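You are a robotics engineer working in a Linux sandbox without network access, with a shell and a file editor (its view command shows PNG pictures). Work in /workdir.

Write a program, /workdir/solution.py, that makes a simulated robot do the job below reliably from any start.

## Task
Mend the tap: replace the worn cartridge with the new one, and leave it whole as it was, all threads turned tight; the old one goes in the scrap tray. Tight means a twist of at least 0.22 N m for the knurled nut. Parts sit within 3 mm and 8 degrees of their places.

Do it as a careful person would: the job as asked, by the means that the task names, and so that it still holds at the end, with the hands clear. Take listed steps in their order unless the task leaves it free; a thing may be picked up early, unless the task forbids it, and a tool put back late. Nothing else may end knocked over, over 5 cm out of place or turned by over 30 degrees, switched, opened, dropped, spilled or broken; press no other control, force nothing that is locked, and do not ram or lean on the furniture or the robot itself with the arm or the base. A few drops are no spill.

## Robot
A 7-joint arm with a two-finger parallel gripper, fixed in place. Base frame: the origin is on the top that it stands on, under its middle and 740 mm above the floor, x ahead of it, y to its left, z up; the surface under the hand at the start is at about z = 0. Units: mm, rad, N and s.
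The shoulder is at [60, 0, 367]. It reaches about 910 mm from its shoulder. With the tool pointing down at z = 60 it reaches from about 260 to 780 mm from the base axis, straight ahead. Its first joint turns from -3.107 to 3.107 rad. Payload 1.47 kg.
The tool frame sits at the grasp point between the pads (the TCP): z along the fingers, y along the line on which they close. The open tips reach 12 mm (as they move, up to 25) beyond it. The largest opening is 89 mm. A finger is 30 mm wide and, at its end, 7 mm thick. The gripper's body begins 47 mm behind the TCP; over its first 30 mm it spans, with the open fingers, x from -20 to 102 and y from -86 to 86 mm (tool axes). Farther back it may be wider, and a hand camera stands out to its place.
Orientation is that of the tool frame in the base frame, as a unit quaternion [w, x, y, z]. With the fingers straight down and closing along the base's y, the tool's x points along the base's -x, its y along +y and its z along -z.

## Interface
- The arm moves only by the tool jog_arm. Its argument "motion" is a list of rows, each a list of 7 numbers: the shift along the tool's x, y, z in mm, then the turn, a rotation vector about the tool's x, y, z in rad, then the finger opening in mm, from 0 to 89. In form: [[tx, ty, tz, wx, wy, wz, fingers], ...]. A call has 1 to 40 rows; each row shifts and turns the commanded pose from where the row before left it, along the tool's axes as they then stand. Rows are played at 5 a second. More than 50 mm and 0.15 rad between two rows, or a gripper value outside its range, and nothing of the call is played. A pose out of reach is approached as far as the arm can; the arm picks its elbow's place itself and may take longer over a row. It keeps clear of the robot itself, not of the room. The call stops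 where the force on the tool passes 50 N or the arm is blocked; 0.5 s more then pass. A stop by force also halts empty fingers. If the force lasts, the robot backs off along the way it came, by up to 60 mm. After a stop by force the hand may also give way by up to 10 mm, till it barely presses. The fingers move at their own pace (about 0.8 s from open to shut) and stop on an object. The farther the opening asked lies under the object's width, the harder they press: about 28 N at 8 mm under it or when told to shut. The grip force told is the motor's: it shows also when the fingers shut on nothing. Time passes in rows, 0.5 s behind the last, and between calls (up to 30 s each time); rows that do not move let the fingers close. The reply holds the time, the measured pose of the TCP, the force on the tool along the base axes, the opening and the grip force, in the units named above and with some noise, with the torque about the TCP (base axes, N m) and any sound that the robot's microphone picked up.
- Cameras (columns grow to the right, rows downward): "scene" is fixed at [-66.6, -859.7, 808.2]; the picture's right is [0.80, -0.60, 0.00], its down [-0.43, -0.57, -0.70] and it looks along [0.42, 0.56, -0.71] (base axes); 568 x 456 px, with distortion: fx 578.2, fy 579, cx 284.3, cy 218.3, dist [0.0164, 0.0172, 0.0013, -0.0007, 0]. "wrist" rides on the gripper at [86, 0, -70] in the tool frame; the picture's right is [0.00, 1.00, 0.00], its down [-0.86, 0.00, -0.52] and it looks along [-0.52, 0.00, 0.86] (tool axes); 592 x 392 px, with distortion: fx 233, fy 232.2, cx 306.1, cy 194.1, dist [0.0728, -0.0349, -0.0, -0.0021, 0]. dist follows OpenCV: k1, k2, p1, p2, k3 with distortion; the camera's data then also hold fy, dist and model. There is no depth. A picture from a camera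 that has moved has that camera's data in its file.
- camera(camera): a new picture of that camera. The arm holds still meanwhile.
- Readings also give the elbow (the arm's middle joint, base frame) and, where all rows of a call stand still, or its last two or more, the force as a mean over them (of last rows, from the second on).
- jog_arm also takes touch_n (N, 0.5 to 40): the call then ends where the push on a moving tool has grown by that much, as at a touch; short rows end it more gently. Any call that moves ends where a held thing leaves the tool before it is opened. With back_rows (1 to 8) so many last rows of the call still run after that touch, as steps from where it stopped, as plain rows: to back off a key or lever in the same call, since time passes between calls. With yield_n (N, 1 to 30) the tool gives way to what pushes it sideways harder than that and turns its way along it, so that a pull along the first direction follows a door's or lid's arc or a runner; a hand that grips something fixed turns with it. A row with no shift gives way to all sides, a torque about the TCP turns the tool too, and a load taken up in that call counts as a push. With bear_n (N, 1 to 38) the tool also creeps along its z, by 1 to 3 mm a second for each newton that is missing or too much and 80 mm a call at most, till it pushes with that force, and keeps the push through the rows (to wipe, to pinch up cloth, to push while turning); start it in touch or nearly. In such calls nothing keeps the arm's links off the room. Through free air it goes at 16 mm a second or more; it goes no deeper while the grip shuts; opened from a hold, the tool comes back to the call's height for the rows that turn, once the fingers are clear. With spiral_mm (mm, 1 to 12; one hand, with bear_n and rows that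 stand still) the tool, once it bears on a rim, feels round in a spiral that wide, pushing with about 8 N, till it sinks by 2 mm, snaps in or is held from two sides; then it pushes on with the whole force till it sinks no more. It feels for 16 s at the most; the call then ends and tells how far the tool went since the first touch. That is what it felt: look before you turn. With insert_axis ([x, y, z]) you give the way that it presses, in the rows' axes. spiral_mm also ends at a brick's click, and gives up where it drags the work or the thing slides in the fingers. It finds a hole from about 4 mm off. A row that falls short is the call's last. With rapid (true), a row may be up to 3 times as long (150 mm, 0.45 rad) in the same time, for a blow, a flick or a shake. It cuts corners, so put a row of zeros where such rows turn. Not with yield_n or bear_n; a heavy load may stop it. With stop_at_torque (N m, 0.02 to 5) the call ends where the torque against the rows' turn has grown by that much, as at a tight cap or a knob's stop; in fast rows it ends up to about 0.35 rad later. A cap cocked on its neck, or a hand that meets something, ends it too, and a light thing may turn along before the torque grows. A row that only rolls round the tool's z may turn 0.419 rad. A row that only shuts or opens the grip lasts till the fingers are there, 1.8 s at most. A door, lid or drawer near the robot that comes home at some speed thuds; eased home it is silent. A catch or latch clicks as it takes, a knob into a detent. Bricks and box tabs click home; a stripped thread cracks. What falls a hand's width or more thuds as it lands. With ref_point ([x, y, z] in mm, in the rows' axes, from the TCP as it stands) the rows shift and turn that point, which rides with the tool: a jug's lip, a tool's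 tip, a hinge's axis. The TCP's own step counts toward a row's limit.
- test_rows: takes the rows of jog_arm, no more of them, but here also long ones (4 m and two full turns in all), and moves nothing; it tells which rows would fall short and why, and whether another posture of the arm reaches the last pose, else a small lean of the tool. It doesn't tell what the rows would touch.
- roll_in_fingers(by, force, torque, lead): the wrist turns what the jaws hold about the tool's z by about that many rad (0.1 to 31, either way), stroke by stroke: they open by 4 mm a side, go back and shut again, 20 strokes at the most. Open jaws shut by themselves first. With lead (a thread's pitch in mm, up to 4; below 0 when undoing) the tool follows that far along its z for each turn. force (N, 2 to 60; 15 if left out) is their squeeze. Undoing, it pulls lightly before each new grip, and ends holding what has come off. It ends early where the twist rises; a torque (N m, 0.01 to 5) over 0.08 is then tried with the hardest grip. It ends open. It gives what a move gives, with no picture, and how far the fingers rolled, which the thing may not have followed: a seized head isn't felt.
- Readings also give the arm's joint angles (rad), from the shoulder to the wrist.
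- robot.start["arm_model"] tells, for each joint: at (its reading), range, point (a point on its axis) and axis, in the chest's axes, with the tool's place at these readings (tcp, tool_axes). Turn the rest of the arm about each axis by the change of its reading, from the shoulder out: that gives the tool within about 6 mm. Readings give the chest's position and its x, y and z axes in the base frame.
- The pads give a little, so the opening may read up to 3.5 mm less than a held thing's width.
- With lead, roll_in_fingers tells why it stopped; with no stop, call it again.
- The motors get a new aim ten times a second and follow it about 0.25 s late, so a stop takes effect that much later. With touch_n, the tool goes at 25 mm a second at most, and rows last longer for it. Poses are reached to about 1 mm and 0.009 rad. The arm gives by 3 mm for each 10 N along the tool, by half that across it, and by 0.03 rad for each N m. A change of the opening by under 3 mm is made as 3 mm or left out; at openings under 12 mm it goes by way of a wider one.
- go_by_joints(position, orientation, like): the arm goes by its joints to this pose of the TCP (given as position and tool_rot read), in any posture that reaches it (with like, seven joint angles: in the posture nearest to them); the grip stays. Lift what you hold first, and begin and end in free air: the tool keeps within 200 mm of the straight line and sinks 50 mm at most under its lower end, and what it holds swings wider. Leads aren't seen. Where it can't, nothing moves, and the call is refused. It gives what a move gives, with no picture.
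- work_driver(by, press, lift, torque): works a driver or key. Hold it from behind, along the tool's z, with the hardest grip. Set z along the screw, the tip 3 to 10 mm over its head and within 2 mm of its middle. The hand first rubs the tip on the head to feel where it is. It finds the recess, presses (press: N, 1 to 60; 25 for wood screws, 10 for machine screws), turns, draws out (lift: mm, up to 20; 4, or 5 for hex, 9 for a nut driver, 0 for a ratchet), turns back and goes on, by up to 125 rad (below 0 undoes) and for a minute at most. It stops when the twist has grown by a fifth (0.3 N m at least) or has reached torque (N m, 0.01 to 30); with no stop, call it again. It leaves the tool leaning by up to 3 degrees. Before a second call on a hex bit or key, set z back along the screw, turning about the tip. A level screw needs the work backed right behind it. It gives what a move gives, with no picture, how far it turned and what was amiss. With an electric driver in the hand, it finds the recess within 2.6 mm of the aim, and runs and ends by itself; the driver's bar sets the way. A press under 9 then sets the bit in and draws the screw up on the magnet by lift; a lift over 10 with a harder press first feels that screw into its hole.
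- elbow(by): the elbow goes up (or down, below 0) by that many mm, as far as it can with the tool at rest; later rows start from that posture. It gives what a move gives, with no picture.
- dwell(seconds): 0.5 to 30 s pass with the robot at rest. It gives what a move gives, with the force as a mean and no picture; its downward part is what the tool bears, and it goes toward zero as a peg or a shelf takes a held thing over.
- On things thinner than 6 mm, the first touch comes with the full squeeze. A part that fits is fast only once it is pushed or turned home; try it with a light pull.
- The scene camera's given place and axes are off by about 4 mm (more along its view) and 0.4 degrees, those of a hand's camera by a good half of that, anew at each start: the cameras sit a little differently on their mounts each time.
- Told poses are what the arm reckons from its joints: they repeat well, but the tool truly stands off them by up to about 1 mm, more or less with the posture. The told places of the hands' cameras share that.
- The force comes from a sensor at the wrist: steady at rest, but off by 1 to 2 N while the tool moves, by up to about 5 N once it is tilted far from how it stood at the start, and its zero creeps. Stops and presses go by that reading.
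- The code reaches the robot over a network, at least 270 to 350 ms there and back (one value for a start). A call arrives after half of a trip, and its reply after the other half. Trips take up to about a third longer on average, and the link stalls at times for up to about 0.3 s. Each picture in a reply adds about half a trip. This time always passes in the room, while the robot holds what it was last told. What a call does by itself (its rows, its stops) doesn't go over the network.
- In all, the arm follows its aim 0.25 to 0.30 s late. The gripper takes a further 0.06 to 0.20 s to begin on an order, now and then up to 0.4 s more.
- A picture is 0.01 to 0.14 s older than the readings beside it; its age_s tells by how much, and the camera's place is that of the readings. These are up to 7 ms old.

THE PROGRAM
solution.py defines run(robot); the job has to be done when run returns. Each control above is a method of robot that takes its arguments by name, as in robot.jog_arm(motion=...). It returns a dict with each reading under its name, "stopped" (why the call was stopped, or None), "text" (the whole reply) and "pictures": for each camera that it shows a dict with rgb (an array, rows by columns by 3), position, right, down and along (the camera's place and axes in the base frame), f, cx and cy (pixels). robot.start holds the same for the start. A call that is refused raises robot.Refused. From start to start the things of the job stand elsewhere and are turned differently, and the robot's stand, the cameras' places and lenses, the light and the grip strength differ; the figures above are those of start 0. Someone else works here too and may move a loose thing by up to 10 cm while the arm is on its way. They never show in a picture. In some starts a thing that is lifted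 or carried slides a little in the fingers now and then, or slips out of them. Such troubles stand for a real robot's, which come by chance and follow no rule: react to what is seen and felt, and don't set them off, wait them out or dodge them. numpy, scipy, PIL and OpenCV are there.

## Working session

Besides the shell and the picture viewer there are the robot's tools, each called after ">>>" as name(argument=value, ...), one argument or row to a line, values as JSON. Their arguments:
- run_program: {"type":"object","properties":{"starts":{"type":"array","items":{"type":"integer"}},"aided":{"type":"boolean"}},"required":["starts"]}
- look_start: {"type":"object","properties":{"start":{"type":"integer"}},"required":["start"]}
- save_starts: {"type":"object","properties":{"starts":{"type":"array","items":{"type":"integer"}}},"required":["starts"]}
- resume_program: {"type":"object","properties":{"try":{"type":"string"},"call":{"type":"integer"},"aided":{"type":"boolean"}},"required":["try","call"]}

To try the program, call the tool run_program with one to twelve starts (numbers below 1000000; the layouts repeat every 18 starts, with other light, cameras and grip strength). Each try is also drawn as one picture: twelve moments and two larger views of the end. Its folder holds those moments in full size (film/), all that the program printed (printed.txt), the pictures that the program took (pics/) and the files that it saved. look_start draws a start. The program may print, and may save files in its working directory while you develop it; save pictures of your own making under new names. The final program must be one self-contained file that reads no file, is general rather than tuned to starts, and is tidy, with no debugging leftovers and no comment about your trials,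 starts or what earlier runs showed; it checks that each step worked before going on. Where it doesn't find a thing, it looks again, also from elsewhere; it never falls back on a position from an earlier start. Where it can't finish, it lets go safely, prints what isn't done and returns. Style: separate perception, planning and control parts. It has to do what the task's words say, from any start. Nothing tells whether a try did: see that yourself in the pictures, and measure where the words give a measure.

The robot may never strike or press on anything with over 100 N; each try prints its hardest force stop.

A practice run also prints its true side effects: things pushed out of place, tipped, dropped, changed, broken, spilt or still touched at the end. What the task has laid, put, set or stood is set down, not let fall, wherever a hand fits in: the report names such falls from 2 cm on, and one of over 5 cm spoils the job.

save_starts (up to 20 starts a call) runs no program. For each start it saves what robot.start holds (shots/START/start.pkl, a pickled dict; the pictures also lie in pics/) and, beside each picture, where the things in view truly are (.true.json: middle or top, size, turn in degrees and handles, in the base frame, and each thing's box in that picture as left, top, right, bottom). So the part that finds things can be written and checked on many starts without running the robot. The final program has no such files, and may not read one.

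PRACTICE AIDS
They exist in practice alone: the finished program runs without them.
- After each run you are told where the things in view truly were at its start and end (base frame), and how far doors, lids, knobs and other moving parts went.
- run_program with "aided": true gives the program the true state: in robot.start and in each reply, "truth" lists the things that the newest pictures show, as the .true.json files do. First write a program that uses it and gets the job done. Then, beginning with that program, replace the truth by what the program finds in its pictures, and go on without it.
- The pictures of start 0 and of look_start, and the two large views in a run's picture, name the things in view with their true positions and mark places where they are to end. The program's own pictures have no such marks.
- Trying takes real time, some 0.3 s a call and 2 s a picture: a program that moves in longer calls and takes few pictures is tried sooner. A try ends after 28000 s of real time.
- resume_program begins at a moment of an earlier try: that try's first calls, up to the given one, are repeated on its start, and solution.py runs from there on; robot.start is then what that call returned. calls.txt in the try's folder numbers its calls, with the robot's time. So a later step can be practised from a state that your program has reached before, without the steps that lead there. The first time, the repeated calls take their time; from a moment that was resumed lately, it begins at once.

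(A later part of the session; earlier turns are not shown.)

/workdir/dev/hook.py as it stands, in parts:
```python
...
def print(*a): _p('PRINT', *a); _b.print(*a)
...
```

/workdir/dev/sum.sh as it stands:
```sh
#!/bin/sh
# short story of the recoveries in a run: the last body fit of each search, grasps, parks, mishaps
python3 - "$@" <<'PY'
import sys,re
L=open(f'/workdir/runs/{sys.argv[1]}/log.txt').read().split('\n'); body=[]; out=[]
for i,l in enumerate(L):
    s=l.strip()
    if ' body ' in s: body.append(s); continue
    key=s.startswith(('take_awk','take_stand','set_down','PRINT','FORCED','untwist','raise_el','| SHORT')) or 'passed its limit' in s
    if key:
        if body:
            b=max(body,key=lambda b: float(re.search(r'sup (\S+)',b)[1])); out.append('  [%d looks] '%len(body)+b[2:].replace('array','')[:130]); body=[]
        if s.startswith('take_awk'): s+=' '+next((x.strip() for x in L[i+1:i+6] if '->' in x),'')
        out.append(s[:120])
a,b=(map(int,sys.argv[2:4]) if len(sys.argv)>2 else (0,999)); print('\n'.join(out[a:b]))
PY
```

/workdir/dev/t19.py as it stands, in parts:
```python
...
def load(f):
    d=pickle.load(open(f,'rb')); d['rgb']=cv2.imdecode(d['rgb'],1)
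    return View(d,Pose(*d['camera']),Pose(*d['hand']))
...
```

>>> run_program(
  starts=[339,340,341,342,344,346],
  aided=true,
)

```text
start 339: the program ran to its end; ended at 1552 s after 533 calls; force stops 0; side effects: fx nut on the floor; picture: runs/079_start339/film.png
truly, at the start (base frame, mm): new cartridge middle [177.0, 298.0, 33.0], turned 72.0 degrees; dome cover middle [325.0, 500.0, 104.0], turned -90.0 degrees; tap handle middle [298.0, 500.0, 138.0], turned -90.0 degrees; scrap top [219.0, 761.0, 4.0], turned -90.0 degrees; tool box lid middle [599.0, 50.0, 167.0], turned to -0.0 degrees (shut 0.0, open 105.0); tool box middle [600.0, 50.0, 62.0], turned -90.0 degrees
truly, at the end (base frame, mm): new cartridge middle [323.0, 500.0, 105.0], turned -90.0 degrees; dome cover middle [460.0, 481.0, 14.0], turned -150.0 degrees; tap handle middle [166.0, 477.0, 16.0], turned -30.0 degrees; worn cartridge middle [215.0, 731.0, 37.0], turned -88.0 degrees; scrap top [219.0, 761.0, 4.0], turned -90.0 degrees; scrap tray middle [219.0, 761.0, 13.0], turned -90.0 degrees; tap leaflet middle [528.0, 814.0, 133.0], turned -74.0 degrees
truly, parts that move: tool box lid turns from 0 (shut) to 105 (open) degrees: -0 at the start, -0 to -0 on the way, -0 at the end
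FORCED new cartridge 155 -8
Mishap: the new cartridge slipped out of the fingers.
FORCED knurled nut 149 7
Mishap: the knurled nut slipped out of the fingers.
Mishap: the knurled nut was not found.
Mishap: the knurled nut was not found.
Mishap: the knurled nut was not found.
Mishap: the knurled nut was not found.
Mishap: the knurled nut was not found.
Gave up tightening the nut: the knurled nut was not found.
Not done: tightening the nut; pressing on the dome cover; pressing on the handle.
t 1552.0 looks 192 cpu 231

start 340: the program ran to its end; ended at 2736 s after 826 calls; force stops 2, the hardest at 50 N; side effects: none; picture: runs/079_start340/film.png
truly, at the start (base frame, mm): new cartridge middle [210.0, -112.0, 33.0], turned -170.0 degrees; dome cover middle [442.0, -18.0, 104.0], turned -135.0 degrees; tap handle middle [423.0, 2.0, 138.0], turned -135.0 degrees; scrap top [657.0, 234.0, 4.0], turned -133.0 degrees
truly, at the end (base frame, mm): new cartridge middle [441.0, -17.0, 105.0], turned -135.0 degrees; knurled nut middle [442.0, -18.0, 100.0], turned -153.0 degrees; dome cover middle [51.0, 163.0, 27.0], turned -8.0 degrees; tap handle middle [314.0, 71.0, 16.0], turned -78.0 degrees; worn cartridge middle [623.0, 222.0, 37.0], turned -46.0 degrees; scrap top [657.0, 234.0, 4.0], turned -133.0 degrees
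truly, parts that move: tool box lid turns from 0 (shut) to 105 (open) degrees: -0 at the start, -0 to -0 on the way, -0 at the end
Mishap: the worn cartridge slipped out of the fingers.
FORCED new cartridge 184 -10
Mishap: the new cartridge slipped out of the fingers.
Mishap: the knurled nut slipped out of the fingers.
Mishap: the knurled nut slipped out of the fingers.
FORCED dome cover 112 -21
Mishap: the dome cover slipped out of the fingers.
Mishap: the dome cover was not where the fingers reached for it.
Mishap: the arm was stopped in row 24: the force on the tool passed its limit at 50 N (the readings are from after the stop).
Mishap: the dome cover was not where the fingers reached for it.
Mishap: the arm was stopped in row 8: the force on the tool passed its limit at 50 N (the readings are from after the stop).
Mishap: the dome cover was not reached.
Gave up pressing on the dome cover: the dome cover was not reached.
Not done: pressing on the dome cover; pressing on the handle.
t 2735.6 looks 261 cpu 506

start 341: the program ran to its end; ended at 1676 s after 565 calls; force stops 0; side effects: none; picture: runs/079_start341/film.png
truly, at the start (base frame, mm): new cartridge middle [267.0, -130.0, 33.0], turned -71.0 degrees; dome cover middle [407.0, 88.0, 104.0], turned -135.0 degrees; tap handle middle [387.0, 108.0, 138.0], turned -135.0 degrees; scrap top [534.0, 368.0, 4.0], turned -140.0 degrees
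truly, at the end (base frame, mm): new cartridge middle [383.0, -97.0, 33.0], turned -77.0 degrees; knurled nut middle [240.0, 280.0, 8.0], turned 18.0 degrees; dome cover middle [380.0, 259.0, 14.0], turned -135.0 degrees; tap handle middle [274.0, 172.0, 16.0], turned -75.0 degrees; worn cartridge middle [528.0, 376.0, 37.0], turned -138.0 degrees; scrap top [534.0, 368.0, 4.0], turned -140.0 degrees; tool box lid middle [270.0, -463.0, 167.0], turned to -0.0 degrees (shut 0.0, open 105.0); tool box middle [271.0, -464.0, 62.0], turned -134.0 degrees; tap leaflet middle [742.0, 127.0, 133.0], turned -133.0 degrees
truly, parts that move: tool box lid turns from 0 (shut) to 105 (open) degrees: -0 at the start, -0 to -0 on the way, -0 at the end
FORCED new cartridge 136 -20
Mishap: the new cartridge slipped out of the fingers.
Mishap: the new cartridge was not reached.
Mishap: the new cartridge was not reached.
Mishap: the new cartridge does not stay standing in its place.
Mishap: the new cartridge does not stay standing in its place.
Mishap: the new cartridge was not reached.
Gave up fitting the new cartridge: the new cartridge was not reached.
Not done: fitting the new cartridge; tightening the nut; pressing on the dome cover; pressing on the handle.
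t 1675.4 looks 211 cpu 230

start 342: the program ran to its end; ended at 1568 s after 530 calls; force stops 0; side effects: none; picture: runs/079_start342/film.png
truly, at the start (base frame, mm): new cartridge middle [476.0, -621.0, 33.0], turned 119.0 degrees; dome cover middle [325.0, -500.0, 104.0], turned -90.0 degrees; tap handle middle [298.0, -500.0, 138.0], turned -90.0 degrees; scrap top [282.0, -183.0, 4.0], turned -122.0 degrees
truly, at the end (base frame, mm): new cartridge middle [330.0, -970.0, 15.0], turned -83.0 degrees; knurled nut middle [219.0, -520.0, 8.0], turned 137.0 degrees; dome cover middle [181.0, -321.0, 14.0], turned -90.0 degrees; tap handle middle [158.0, -453.0, 16.0], turned -60.0 degrees; worn cartridge middle [289.0, -191.0, 37.0], turned -94.0 degrees; scrap top [282.0, -183.0, 4.0], turned -122.0 degrees; scrap tray middle [282.0, -183.0, 13.0], turned -122.0 degrees; tap leaflet middle [532.0, -188.0, 133.0], turned -88.0 degrees
truly, parts that move: tool box lid turns from 0 (shut) to 105 (open) degrees: -0 at the start, -0 to -0 on the way, -0 at the end
FORCED new cartridge 139 -10
Mishap: the new cartridge slipped out of the fingers.
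Mishap: the new cartridge was not found.
Mishap: the new cartridge was not found.
Mishap: the new cartridge was not found.
Mishap: the new cartridge was not found.
Mishap: the new cartridge was not found.
Gave up fitting the new cartridge: the new cartridge was not found.
Not done: fitting the new cartridge; tightening the nut; pressing on the dome cover; pressing on the handle.
t 1568.3 looks 206 cpu 250

start 344: the program ran to its end; ended at 2213 s after 732 calls; force stops 0; side effects: none; picture: runs/079_start344/film.png
truly, at the start (base frame, mm): new cartridge middle [366.0, 421.0, 33.0], turned -74.0 degrees; dome cover middle [442.0, 265.0, 104.0], turned -135.0 degrees; tap handle middle [423.0, 285.0, 138.0], turned -135.0 degrees; scrap top [560.0, 487.0, 4.0], turned -163.0 degrees; scrap tray middle [560.0, 487.0, 13.0], turned -163.0 degrees; tap leaflet middle [649.0, 236.0, 133.0], turned -131.0 degrees
truly, at the end (base frame, mm): dome cover middle [442.0, 265.0, 104.0], turned -45.0 degrees; tap handle middle [423.0, 284.0, 138.0], turned -135.0 degrees; worn cartridge middle [554.0, 486.0, 37.0], turned -149.0 degrees; scrap top [560.0, 487.0, 4.0], turned -163.0 degrees; tap leaflet middle [649.0, 236.0, 133.0], turned -131.0 degrees; scrap tray middle [560.0, 487.0, 13.0], turned -163.0 degrees
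truly, parts that move: tool box lid turns from 0 (shut) to 105 (open) degrees: -0 at the start, -0 to -0 on the way, -0 at the end
Mishap: the handle slipped out of the fingers.
FORCED new cartridge 127 -12
Mishap: the new cartridge slipped out of the fingers.
FORCED knurled nut 175 -25
Mishap: the knurled nut slipped out of the fingers.
Mishap: the knurled nut was not reached.
Mishap: the dome cover slipped out of the fingers.
FORCED dome cover 164 -23
Mishap: the dome cover slipped out of the fingers.
FORCED handle 91 -21
Mishap: the handle slipped out of the fingers.
The tap is mended.
t 2213.0 looks 177 cpu 340

start 346: the program ran to its end; ended at 2469 s after 775 calls; force stops 1, the hardest at 56 N; side effects: none; picture: runs/079_start346/film.png
truly, at the start (base frame, mm): new cartridge middle [272.0, 160.0, 33.0], turned -128.0 degrees; dome cover middle [407.0, 18.0, 104.0], turned -135.0 degrees; tap handle middle [387.0, 37.0, 138.0], turned -135.0 degrees; scrap top [496.0, 285.0, 4.0], turned -172.0 degrees; tool box lid middle [282.0, -494.0, 167.0], turned to -0.0 degrees (shut 0.0, open 105.0)
truly, at the end (base frame, mm): knurled nut middle [407.0, 18.0, 100.0], turned 3.0 degrees; dome cover middle [397.0, 417.0, 26.0], turned -31.0 degrees; tap handle middle [455.0, -93.0, 16.0], turned -105.0 degrees; worn cartridge middle [489.0, 287.0, 37.0], turned -127.0 degrees; scrap top [496.0, 285.0, 4.0], turned -172.0 degrees; scrap tray middle [496.0, 285.0, 13.0], turned -172.0 degrees
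truly, parts that move: tool box lid turns from 0 (shut) to 105 (open) degrees: -0 at the start, -0 to -0 on the way, -0 at the end
FORCED new cartridge 163 -6
Mishap: the new cartridge slipped out of the fingers.
FORCED knurled nut 144 -11
Mishap: the knurled nut slipped out of the fingers.
Mishap: the knurled nut slipped out of the fingers.
FORCED dome cover 166 7
Mishap: the dome cover slipped out of the fingers.
Mishap: the arm was stopped in row 17: the force on the tool passed its limit at 56 N (the readings are from after the stop).
Mishap: the dome cover was not where the fingers reached for it.
Mishap: the dome cover was not reached.
Mishap: the arm reaches no fitting pose.
Mishap: a pose is out of the arm's reach.
Gave up pressing on the dome cover: a pose is out of the arm's reach.
Not done: pressing on the dome cover; pressing on the handle.
t 2469.1 looks 217 cpu 491
```

```bash
cd /workdir && sed -i "s/'take_awk','take_stand'/'take_awk','push_out','draw_clear','take_stand'/; s/if s.startswith('take_awk'): /if s.startswith(('take_awk','push_out')): /" dev/sum.sh && dev/sum.sh 079_start341 5 60 | grep -v "raise_el\|untwist"; python3 - <<'E'
import glob,pickle,os
last=None
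for f in sorted(glob.glob('/workdir/runs/079_start341/*.pkl')):
    d=pickle.load(open(f,'rb')); t={x['name']:x for x in d['truth'] or []}.get('tool box')
    if t and t['centre']!=last: print(os.path.basename(f),t['centre'],d['hand'][0].round()); last=t['centre']
E
```

```text
  [1 looks] #21 body worn cartridge [526.  371.2   0. ] sup 0.66 tilt 0 TRUE (0, ([ 1.5, -0.5, -1.4]))
take_standing t=379 new cartridge
PRINT FORCED new cartridge 136 -20
PRINT Mishap: the new cartridge slipped out of the fingers.
  [1 looks] #31 body new cartridge [384.8 -34.    0. ] sup 0.51 tilt 1 TRUE (0, ([ 1.9,  1.5, -2.2]))
push_out t=434 new cartridge -> [407.7  -8.3  33.6] y150 p-32 r-2.6
PRINT Mishap: the new cartridge was not reached.
  [1 looks] #35 body new cartridge [370.2 -48.6  -0. ] sup 0.54 tilt 0 TRUE (0, ([ 2.6,  0.3, -1.8]))
push_out t=494 new cartridge -> [400.  -20.8  33.6] y165 p-32 r-2.9
  [1 looks] #39 body new cartridge [364.2 -56.4   0. ] sup 0.50 tilt 1 TRUE (0, ([ 1.8,  0.6, -1.8]))
push_out t=560 new cartridge -> False
take_awkward t=560 new cartridge -> [352.8 -67.3  26.7] y45 p-57 r-1.0
draw_clear t=586 new cartridge 33.0
PRINT Mishap: the new cartridge was not reached.
  [6 looks] #71 body new cartridge [385.5 -96.9   0. ] sup 0.61 tilt 1 TRUE (0, ([ 1.6,  0.4, -2.5]))
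  [5 looks] #85 body new cartridge [385.9 -96.5  -0. ] sup 0.66 tilt 1 TRUE (0, ([ 2.1,  0.7, -1.4]))
PRINT Mishap: the new cartridge does not stay standing in its place.
  [10 looks] #134 body new cartridge [385.4 -96.5   0. ] sup 0.62 tilt 0 TRUE (0, ([ 1.9,  0.3, -2. ]))
PRINT Mishap: the new cartridge does not stay standing in its place.
  [3 looks] #204 body new cartridge [385.8 -96.7   0. ] sup 0.60 tilt 0 TRUE (0, ([ 1.9,  0.4, -3. ]))
take_standing t=1652 new cartridge
PRINT Mishap: the new cartridge was not reached.
PRINT Gave up fitting the new cartridge: the new cartridge was not reached.
PRINT Not done: fitting the new cartridge; tightening the nut; pressing on the dome cover; pressing on the handle.
024_see_lug.pkl [283.0, -424.0, 62.0] [ 264. -125.  190.]
042_sightings.pkl [271.0, -464.0, 62.0] [386. -95. 199.]
```

```bash
cd /workdir && n=$(grep -n "push_out t=434" runs/079_start341/log.txt | cut -d: -f1); sed -n "$n,$((n+125))p" runs/079_start341/log.txt | grep -v "WOUND\|ROLL\|inspect\|strays" | sed 's/^ *//' | cut -c1-150 | head -100
```

```text
push_out t=434 new cartridge
choose t=434 
-> [407.7  -8.3  33.6] y150 p-32 r-2.6
approach t=434 [407.7  -8.3  33.6] y150 p-32 r-2.6 0
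travel t=444 [466.6 -42.3 144.4] y150 p-32 r-2.7
| stop: stopped in row 28: TOUCH [410.5  -8.7  37. ] [2.  0.5 0.1] 0.0
RAISED Missed the new cartridge was not reached
RAISED Missed the new cartridge was not reached
RAISED Missed the new cartridge was not reached
RAISED Missed the new cartridge was not reached
PRINT Mishap: the new cartridge was not reached.
recover t=456 
search t=468 new cartridge
travel t=469 [378.4 -32.9 200. ] y-6 p-0 r0.0
| #34 find new cartridge (200, 0.0) sup 0.64 [370.2 -48.6  -0. ] err [ 1.8  0.2 -0. ] 163deg tilt 0
travel t=475 [362.1 -36.  152. ] y123 p-0 r-2.3
travel t=482 [385.  -50.9 170. ] y-9 p-0 r0.0
travel t=488 [358.6 -58.1 164. ] y-141 p-0 r2.3
| #35 body new cartridge [370.2 -48.6  -0. ] sup 0.54 tilt 0 TRUE (0, array([ 2.6,  0.3, -1.8]))
fit_cartridge t=494
put_on t=494 new cartridge
take_loose t=494 new cartridge
push_out t=494 new cartridge
choose t=494 
-> [400.  -20.8  33.6] y165 p-32 r-2.9
approach t=494 [400.  -20.8  33.6] y165 p-32 r-2.9 0
travel t=504 [465.7 -38.4 144.4] y165 p-32 r-3.0
| stop: stopped in row 8: TOUCH [393.4 -36.2  33.4] [ 2.5 -2.  -1.3] 0.0
-> True
search t=532 new cartridge
travel t=534 [362.8 -63.9 200. ] y-12 p-0 r0.0
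| #38 find new cartridge (200, 0.0) sup 0.57 [364.2 -56.4   0. ] err [0.7 0.4 0. ] 167deg tilt 0
travel t=541 [356.4 -43.6 152. ] y121 p-0 r-2.3
travel t=548 [378.9 -59.1 164. ] y-11 p-0 r0.0
travel t=554 [352.3 -65.6 164. ] y-142 p-0 r2.3
| #39 body new cartridge [364.2 -56.4   0. ] sup 0.50 tilt 1 TRUE (0, array([ 1.8,  0.6, -1.8]))
push_out t=560 new cartridge
-> False
take_awkward t=560 new cartridge
choose t=560 
-> [352.8 -67.3  26.7] y45 p-57 r-1.0
approach t=560 [352.8 -67.3  26.7] y45 p-57 r-1.0 48.0
travel t=570 [ 275.4 -144.6   97. ] y45 p-57 r-1.4
| stop: stopped in row 8: TOUCH [345.1 -76.   33.3] [ 0.7 -0.2  1.4] 48.0
draw_clear t=586 new cartridge 33.0
RAISED Missed the new cartridge was not reached
RAISED Missed the new cartridge was not reached
RAISED Missed the new cartridge was not reached
RAISED Missed the new cartridge was not reached
PRINT Mishap: the new cartridge was not reached.
recover t=595 
search t=608 new cartridge
travel t=610 [386.  -95.5 200. ] y-16 p-0 r0.0
| #42 find new cartridge (200, 0.0) sup 0.78 [385.4 -96.3   0. ] err [0.8 0.6 0. ] 167deg tilt 0
travel t=615 [395.2 -84.9 170. ] y49 p-0 r-1.1
travel t=620 [ 399.8 -100.6  146. ] y-16 p-0 r0.0
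travel t=624 [ 387.4 -111.2  158. ] y-82 p-0 r1.1
| #43 body new cartridge [385.4 -96.3   0. ] sup 0.57 tilt 1 TRUE (0, array([ 2. ,  0.6, -2.2]))
fit_cartridge t=628
put_on t=628 new cartridge
take_loose t=628 new cartridge
see_lug t=628
travel t=628 [301.7 -71.7 190. ] y-17 p-0 r0.0
spot t=636 new cartridge   130
| #46 find new cartridge (130, 0.0) sup 0.41 [385.6 -96.4   0. ] err [1.  0.5 0. ] 167deg tilt 0
| #46 find new cartridge (130, 4.0) sup 0.39 [385.2 -96.4   4. ] err [0.7 0.5 4. ] 167deg tilt 0
| #46 find new cartridge (130, 21.4) sup 0.18 [385.4 -96.1  21.4] err [ 0.6  0.9 21.4] 167deg tilt 0
-> False
travel t=636 [442.8 -30.8 190. ] y-131 p-0 r2.2
spot t=642 new cartridge   130
| #47 find new cartridge (130, 0.0) sup 0.43 [385.7 -97.8  -0. ] err [ 0.   1.6 -0. ] 167deg tilt 0
| #47 find new cartridge (130, 4.0) sup 0.46 [385.3 -97.6   4. ] err [0.1 1.3 4. ] 167deg tilt 0
| #47 find new cartridge (130, 21.4) sup 0.29 [383.7 -97.5  21.4] err [ 1.3  0.  21.4] 167deg tilt 0
-> False
travel t=642 [ 397.6 -183.   190. ] y98 p-0 r-2.2
spot t=651 new cartridge   130
| #48 find new cartridge (130, 0.0) sup 0.46 [384.6 -96.2   0. ] err [ 0.4 -0.2  0. ] 167deg tilt 0
| #48 find new cartridge (130, 4.0) sup 0.39 [384.3 -96.2   4. ] err [0.5 0.1 4. ] 167deg tilt 0
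| #48 find new cartridge (130, 21.4) sup 0.30 [383.9 -94.9  21.4] err [ 1.9  0.4 21.4] 167deg tilt 0
-> False
-> False
search t=651 new cartridge
travel t=653 [385.3 -96.6 200. ] y-17 p-0 r0.0
| #49 find new cartridge (200, 0.0) sup 0.71 [385.8 -96.   -0. ] err [ 1.1  1.  -0. ] 167deg tilt 0
travel t=658 [395.6 -84.6 170. ] y49 p-0 r-1.1
travel t=662 [ 400.2 -100.3  146. ] y-16 p-0 r0.0
travel t=666 [ 387.8 -110.9  158. ] y-82 p-0 r1.1
| #50 body new cartridge [385.8 -96.   -0. ] sup 0.57 tilt 1 TRUE (0, array([ 2. ,  0.3, -2.3]))
see_lug t=671
travel t=671 [301.3 -71.6 190. ] y-17 p-0 r0.0
spot t=679 new cartridge   130
| #53 find new cartridge (130, 0.0) sup 0.37 [385.8 -96.5   0. ] err [1.2 0.5 0. ] 167deg tilt 0
| #53 find new cartridge (130, 4.0) sup 0.39 [385.5 -96.4   4. ] err [0.9 0.5 4. ] 167deg tilt 0
| #53 find new cartridge (130, 21.4) sup 0.09 [389.1 -97.4  21.4] err [ 4.6  0.5 21.4] 167deg tilt 0
-> False
travel t=679 [442.4 -30.6 190. ] y-131 p-0 r2.2
spot t=685 new cartridge   130
| #54 find new cartridge (130, 0.0) sup 0.38 [385.3 -97.2  -0. ] err [-0.1  1.  -0. ] 167deg tilt 0
| #54 find new cartridge (130, 4.0) sup 0.29 [385.  -97.1   4. ] err [0.  0.7 4. ] 167deg tilt 0
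| #54 find new cartridge (130, 21.4) sup 0.28 [383.6 -96.8  21.4] err [ 0.6 -0.5 21.4] 167deg tilt 0
```

View /workdir/runs/079_start341/film.png

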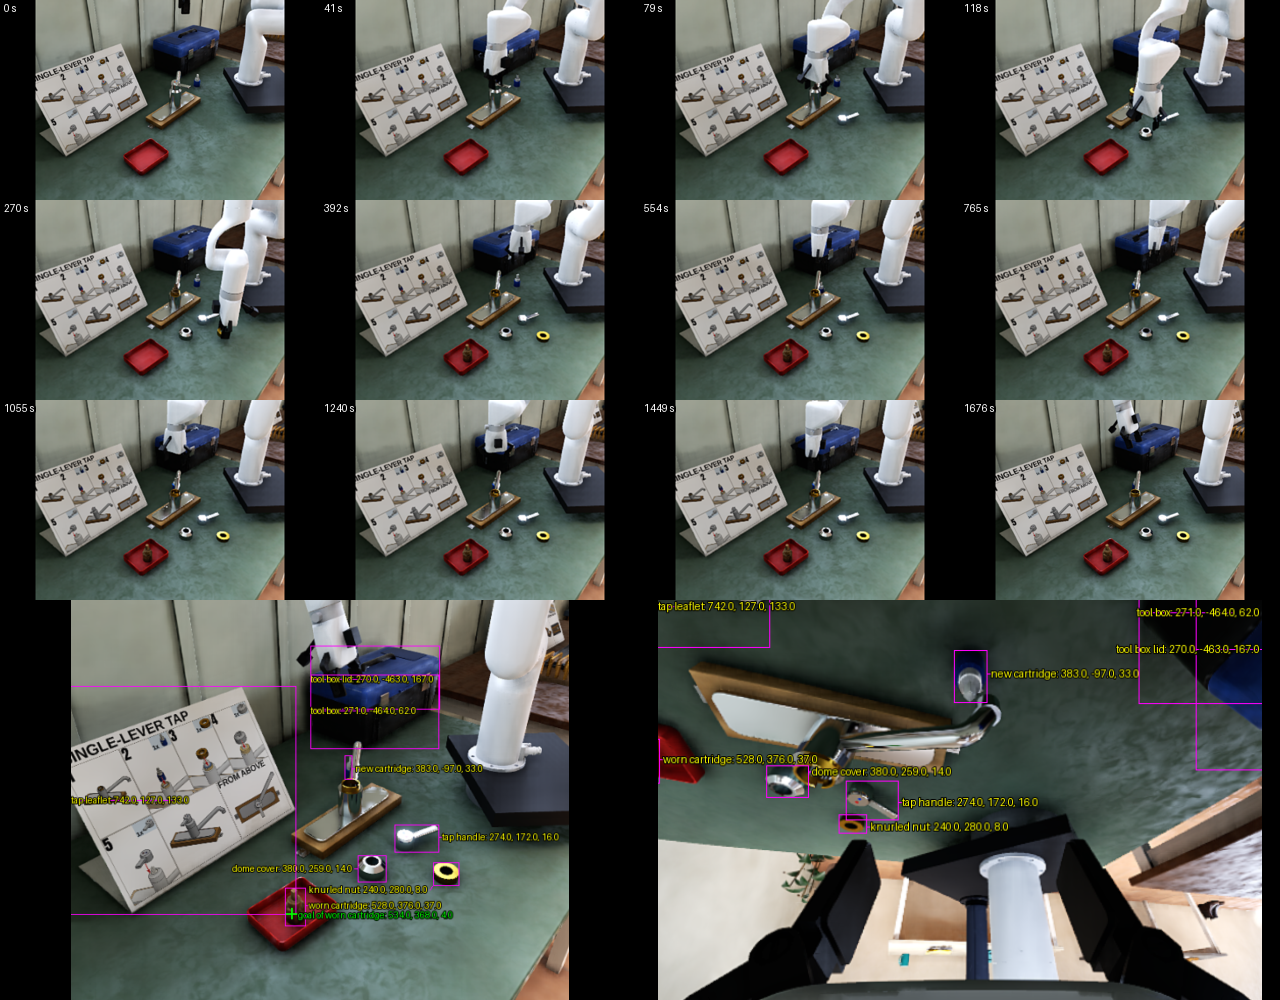

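```bash
cd /workdir; cat mk.sh; wc -l src/*; ls runs | tail -20
```

```text
#!/bin/sh
cd /workdir; cat src/a_head.py src/b_view.py src/c_fit.py src/d_plan.py src/e_arm.py src/f_job.py "$@" > solution.py; python3 -c "import ast;ast.parse(open('solution.py').read())"; python3 -m pyflakes solution.py 2>/dev/null | head
   124 src/a_head.py
   150 src/b_view.py
   473 src/c_fit.py
   563 src/d_plan.py
   210 src/e_arm.py
   638 src/f_job.py
  2158 total
076_start1001
076_start1002
076_start1003
076_start1004
076_start1005
076_start1006
076_start1007
076_start1008
076_start1009
076_start1010
076_start1011
076_start1012
077_start1007
078_start1007
079_start339
079_start340
079_start341
079_start342
079_start344
079_start346
```

```bash
cd /workdir; cat src/a_head* src/b_view*
```

```text
"""Mend a single-lever tap: swap the worn cartridge for the new one.

Perception finds the tap, the tray and the loose parts, planning chooses places and hand
poses, control moves the arm, and Job strings the steps together and checks each of them.
Lengths are in mm, angles in rad, forces in N, all in the base frame unless said otherwise.
"""
from contextlib import suppress
from dataclasses import dataclass, replace
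from functools import cache, cached_property
from itertools import combinations, product, takewhile

import cv2
import numpy as np
from scipy import ndimage
from scipy.optimize import least_squares
from scipy.signal import fftconvolve
from scipy.spatial.transform import Rotation

# ======================================================================================
# The things of the job
# ======================================================================================

UP = np.array([0.0, 0.0, 1.0])
BOARD_HALF = np.array([44.6, 139.6])    # along and across the lever
BOARD_TOP = 21.4
SPOUT_YAW = np.radians(120)             # from the lever
SPOUT_LINE = [[0, 0, 52], [170, 0, 122], [190, 0, 112], [197, 0, 92]]
TRAY_HALF = np.array([65.0, 50.0])
TRAY_FLOOR, TRAY_RIM = 4.0, 25.0
THREAD_PITCH = 1.5
NUT_TORQUE = 0.33                       # N m; tight is 0.22 or more
DOT_OFFSET, DOT_HEIGHT = 6.0, 28.2      # the blue and the red dot on the handle
SOCKET_HALF = 5.0                       # the square hole in its foot
LEVER = np.array([[24.0, 0.0, 20.2], [74.0, 0.0, 28.5]])      # the middle line of its lever
LEVER_HALF = np.array([0.0, 8.0, 3.0])
WAIST = 17.0                            # how far from its foot a fallen part is taken
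LEANING = 0.25                          # a part that is tilted by more has fallen over
JAMMED = 0.15                           # a cartridge that is tilted by more sticks in the tap's mouth


@dataclass(frozen=True)
class Part:
    name: str
    radius: float       # of its foot
    height: float
    width: float        # where the fingers take it
    opening: float      # of the fingers before they take it
    hold: float         # height of the TCP over its foot when it is held
    home: float         # height of its foot on the whole tap
    entry: float        # height of its foot where it first meets the tap
    rest: float         # height of its foot when it is put on, but not yet pressed or screwed home
    steady: float       # let go with no more tilt than this, it settles on its foot
    profile: tuple      # radii and heights of the corners of its round body, anticlockwise


HANDLE = Part("handle", 20.0, 32.0, 40.0, 70.0, 29.5, 122.0, 138.0, 123.5, 0.65,
              ((0, 0), (20, 0), (20, 24), (17, 28), (0, 28)))
DOME = Part("dome cover", 26.5, 28.0, 53.0, 80.0, 27.0, 90.0, 110.0, 91.5, 0.65,
            ((24.3, 0), (26.8, 0), (26.8, 19.8), (18.7, 28), (12.85, 28), (24.3, 19)))
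NUT = Part("knurled nut", 23.0, 16.0, 46.0, 72.0, 26.5, 92.0, 108.0, 96.7, 0.65,
           ((20.5, 0), (23.5, 0), (23.5, 16), (12.3, 16), (12.3, 11), (20.5, 11)))
WORN = Part("worn cartridge", 16.5, 66.0, 24.0, 50.0, 62.0, 72.0, 102.0, 72.0, 0.15,
            ((0, 0), (16.5, 0), (16.5, 32), (12, 32), (12, 45), (6, 45), (6, 66), (0, 66)))
NEW = replace(WORN, name="new cartridge")
HUB = replace(HANDLE, name="handle without its lever")
CARTRIDGES = (WORN, NEW)


def wrap(angle):
    return (angle + np.pi) % (2 * np.pi) - np.pi


def turn_z(angle):
    return Rotation.from_rotvec([0, 0, angle]).as_matrix()


def turn_y(angle):
    return Rotation.from_rotvec([0, angle, 0]).as_matrix()


@dataclass(frozen=True, eq=False)
class Pose:
    """A frame.

    A part's origin is the middle of its foot, z its axis, and x runs along its lever or lug.
    The hand's origin is the TCP, x points to its camera and z from the fingers to the wrist.
    """
    p: np.ndarray
    R: np.ndarray

    @staticmethod
    def of(x, y, z, yaw=0.0, pitch=0.0):
        return Pose(np.array([x, y, z], float), turn_z(yaw) @ turn_y(pitch))

    @property
    def yaw(self):
        return np.arctan2(-self.R[0, 1], self.R[1, 1])

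    @property
    def pitch(self):
        return np.arctan2(-self.R[2, 0], self.R[2, 2])

    @property
    def tilt(self):
        return np.arccos(np.clip(self.R[2, 2], -1, 1))

    def at(self, points):
        return np.asarray(points, float) @ self.R.T + self.p

    def local(self, points):
        return (np.asarray(points, float) - self.p) @ self.R

    def __matmul__(self, other):
        return Pose(self.at(other.p), self.R @ other.R)

    def inverse(self):
        return Pose(-self.p @ self.R, self.R.T)

    def shifted(self, shift):
        return Pose(self.p + shift, self.R)

    def nudged(self, change):
        """Shifted by change[:3] and turned by change[3:], both in its own axes."""
        return self @ Pose(np.asarray(change[:3], float), Rotation.from_rotvec(change[3:]).as_matrix())


# ======================================================================================
# Perception
# ======================================================================================

def told_camera(picture):
    axes = np.column_stack([picture["right"], picture["down"], picture["along"]])
    return Pose(np.array(picture["position"], float), Rotation.from_matrix(axes).as_matrix())


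class View:
    """One picture with its camera, and the hand that carried it, if any."""

    def __init__(self, picture, camera, hand=None):
        self.rgb = np.asarray(picture["rgb"], np.float32)
        self.camera, self.hand = camera, hand
        self.focal = np.array([picture["f"], picture.get("fy", picture["f"])], float)
        self.centre = np.array([picture["cx"], picture["cy"]], float)
        self.dist = np.array(picture.get("dist", [0] * 5), float)

    def project(self, points, camera=None):
        """Pixels of points; those outside the lens's cone land far outside the picture."""
        q = (camera or self.camera).local(points)
        depth = np.maximum(q[..., 2], 1e-3)
        x, y = q[..., 0] / depth, q[..., 1] / depth
        r = np.minimum(x * x + y * y, 2.6)
        k1, k2, p1, p2, k3 = self.dist
        gain = 1 + r * (k1 + r * (k2 + r * k3))
        inside = r < 2.6
        u = x * gain + inside * (2 * p1 * x * y + p2 * (r + 2 * x * x))
        v = y * gain + inside * (p1 * (r + 2 * y * y) + 2 * p2 * x * y)
        return np.clip(np.stack([u, v], -1) * self.focal + self.centre, -9999, 9999)

    def shows(self, points, border=2):
        pixels = self.project(points)
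        return np.all((pixels > border) & (pixels < np.array(self.rgb.shape[1::-1]) - 1 - border), -1)

    @staticmethod
    def sample(image, pixels, outside=0.0):
        """Interpolated values of an image at a two-dimensional array of pixels."""
        pixels = pixels.astype(np.float32)
        return cv2.remap(np.asarray(image, np.float32), pixels[..., 0], pixels[..., 1], cv2.INTER_LINEAR,
                         borderValue=(outside,) * 3)

    @cached_property
    def log(self):
        return np.log(cv2.GaussianBlur(self.rgb, (0, 0), 0.7) + 6)

    @cached_property
    def grey(self):
        return np.sqrt(self.rgb.mean(-1) + 4)

    @cached_property
    def warm(self):
        """Log ratios red over green and green over blue."""
        return self.log[..., 0] - self.log[..., 1], self.log[..., 1] - self.log[..., 2]

    @cached_property
    def wood(self):
        rg, gb = self.warm
        return (rg > 0.08) & (rg < 0.62) & (gb > 0.22)

    @cached_property
    def red(self):
        rg, gb = self.warm
        return (rg > 0.7) & (gb < 0.45 * rg)

    @cached_property
    def yellow(self):
        rg, gb = self.warm
        return gb - 2 * np.abs(rg) > 0.3

    @cached_property
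    def blue(self):
        return self.log[..., 2] - self.log[..., :2].max(-1) > 0.35

    @cached_property
    def table(self):
        """Pixels that show the green table top."""
        rg, gb = (cv2.GaussianBlur(ratio, (0, 0), 1.0) for ratio in self.warm)
        green = (gb - rg) / 2
        fits = (rg < 0) & (gb > -0.1) & (self.rgb[..., 1] > 18)
        sure = green[fits & (green > 0.11)]
        if sure.size < 500:
            return np.zeros(green.shape, bool)
        mask = (fits & (green > 0.64 * np.median(sure))).astype(np.uint8)
        return cv2.morphologyEx(mask, cv2.MORPH_OPEN, np.ones((4, 4), np.uint8)) > 0

    @cached_property
    def steel(self):
        return ~(self.table | self.wood | self.red | self.yellow | self.blue)

    @cached_property
    def ridges(self):
        """For eight directions of the normal, how clear an edge each pixel shows, from 0 to 1."""
        light = cv2.GaussianBlur(np.sqrt(self.rgb + 4), (0, 0), 0.8)
        dx, dy = cv2.Sobel(light, -1, 1, 0), cv2.Sobel(light, -1, 0, 1)
        slopes = np.array([np.linalg.norm(np.cos(angle) * dx + np.sin(angle) * dy, axis=-1)
                           for angle in np.arange(8) * np.pi / 8], np.float32)
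        clear = np.maximum(slopes - 1.5 * np.roll(slopes, 4, 0), 0)
        return clear / (clear + 3 * np.median(slopes) + 1.5)

    @cached_property
    def wide_ridges(self):
        return ndimage.gaussian_filter(ndimage.maximum_filter(self.ridges, (1, 3, 3)), (0, 1, 1))


def level_grid(centre, reach, step, height):
    offsets = np.arange(-round(reach / step), round(reach / step) + 1) * step
    x, y = np.meshgrid(centre[0] + offsets, centre[1] + offsets, indexing="ij")
    return np.stack([x, y, np.full_like(x, height)], -1)


def find_rectangle(view, mask, height, half, hollow, centre, reach, step):
    """Best place on the table for a level rectangle (with a hollow) that mask shows, and its score."""
    grid = level_grid(centre, reach, step, height)
    pixels = view.project(grid)
    seen, table = view.sample(mask, pixels), view.sample(view.table, pixels)
    offsets = level_grid((0, 0), np.hypot(*half) + 30, step, 0)
    best = (None, -np.inf)
    yaws = np.radians(np.arange(0, 180, 6))
    for _ in range(2):
        for yaw in yaws:
            local = np.abs(offsets @ turn_z(yaw))[..., :2]
            whole = np.all(local < half, -1)
            within = whole & ~np.all(local < hollow, -1)
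            around = np.all(local < half + 28, -1) & ~np.all(local < half + 6, -1)
            core = np.all(local < hollow - 6, -1)
            around = around / around.sum()
            score = (fftconvolve(seen, within / within.sum() - around - 0.7 * core / max(core.sum(), 1), "same")
                     + 0.6 * fftconvolve(table, around - whole / whole.sum(), "same"))
            index = np.unravel_index(score.argmax(), score.shape)
            if score[index] > best[1]:
                best = (Pose.of(*grid[index][:2], 0, yaw), score[index])
        yaws = best[0].yaw + np.radians([-4, -2, 2, 4])
    return best


def find_board(view, centre=(250, 0), reach=850):
    """The tap's board, roughly; the lever's side is taken to be the one toward the robot."""
    board, score = find_rectangle(view, view.wood, BOARD_TOP - 4, BOARD_HALF, BOARD_HALF - 15, centre, reach, 4.0)
    if score < 0.6:
        return None
    return board if board.R[:, 0] @ board.p < 0 else board @ Pose.of(0, 0, 0, np.pi)


def find_tray(view, centre=(250, 0), reach=850, step=5.0):
    tray, score = find_rectangle(view, view.red, 18, TRAY_HALF, np.zeros(2), centre, reach, step)
    return tray if score > 0.85 else None
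```

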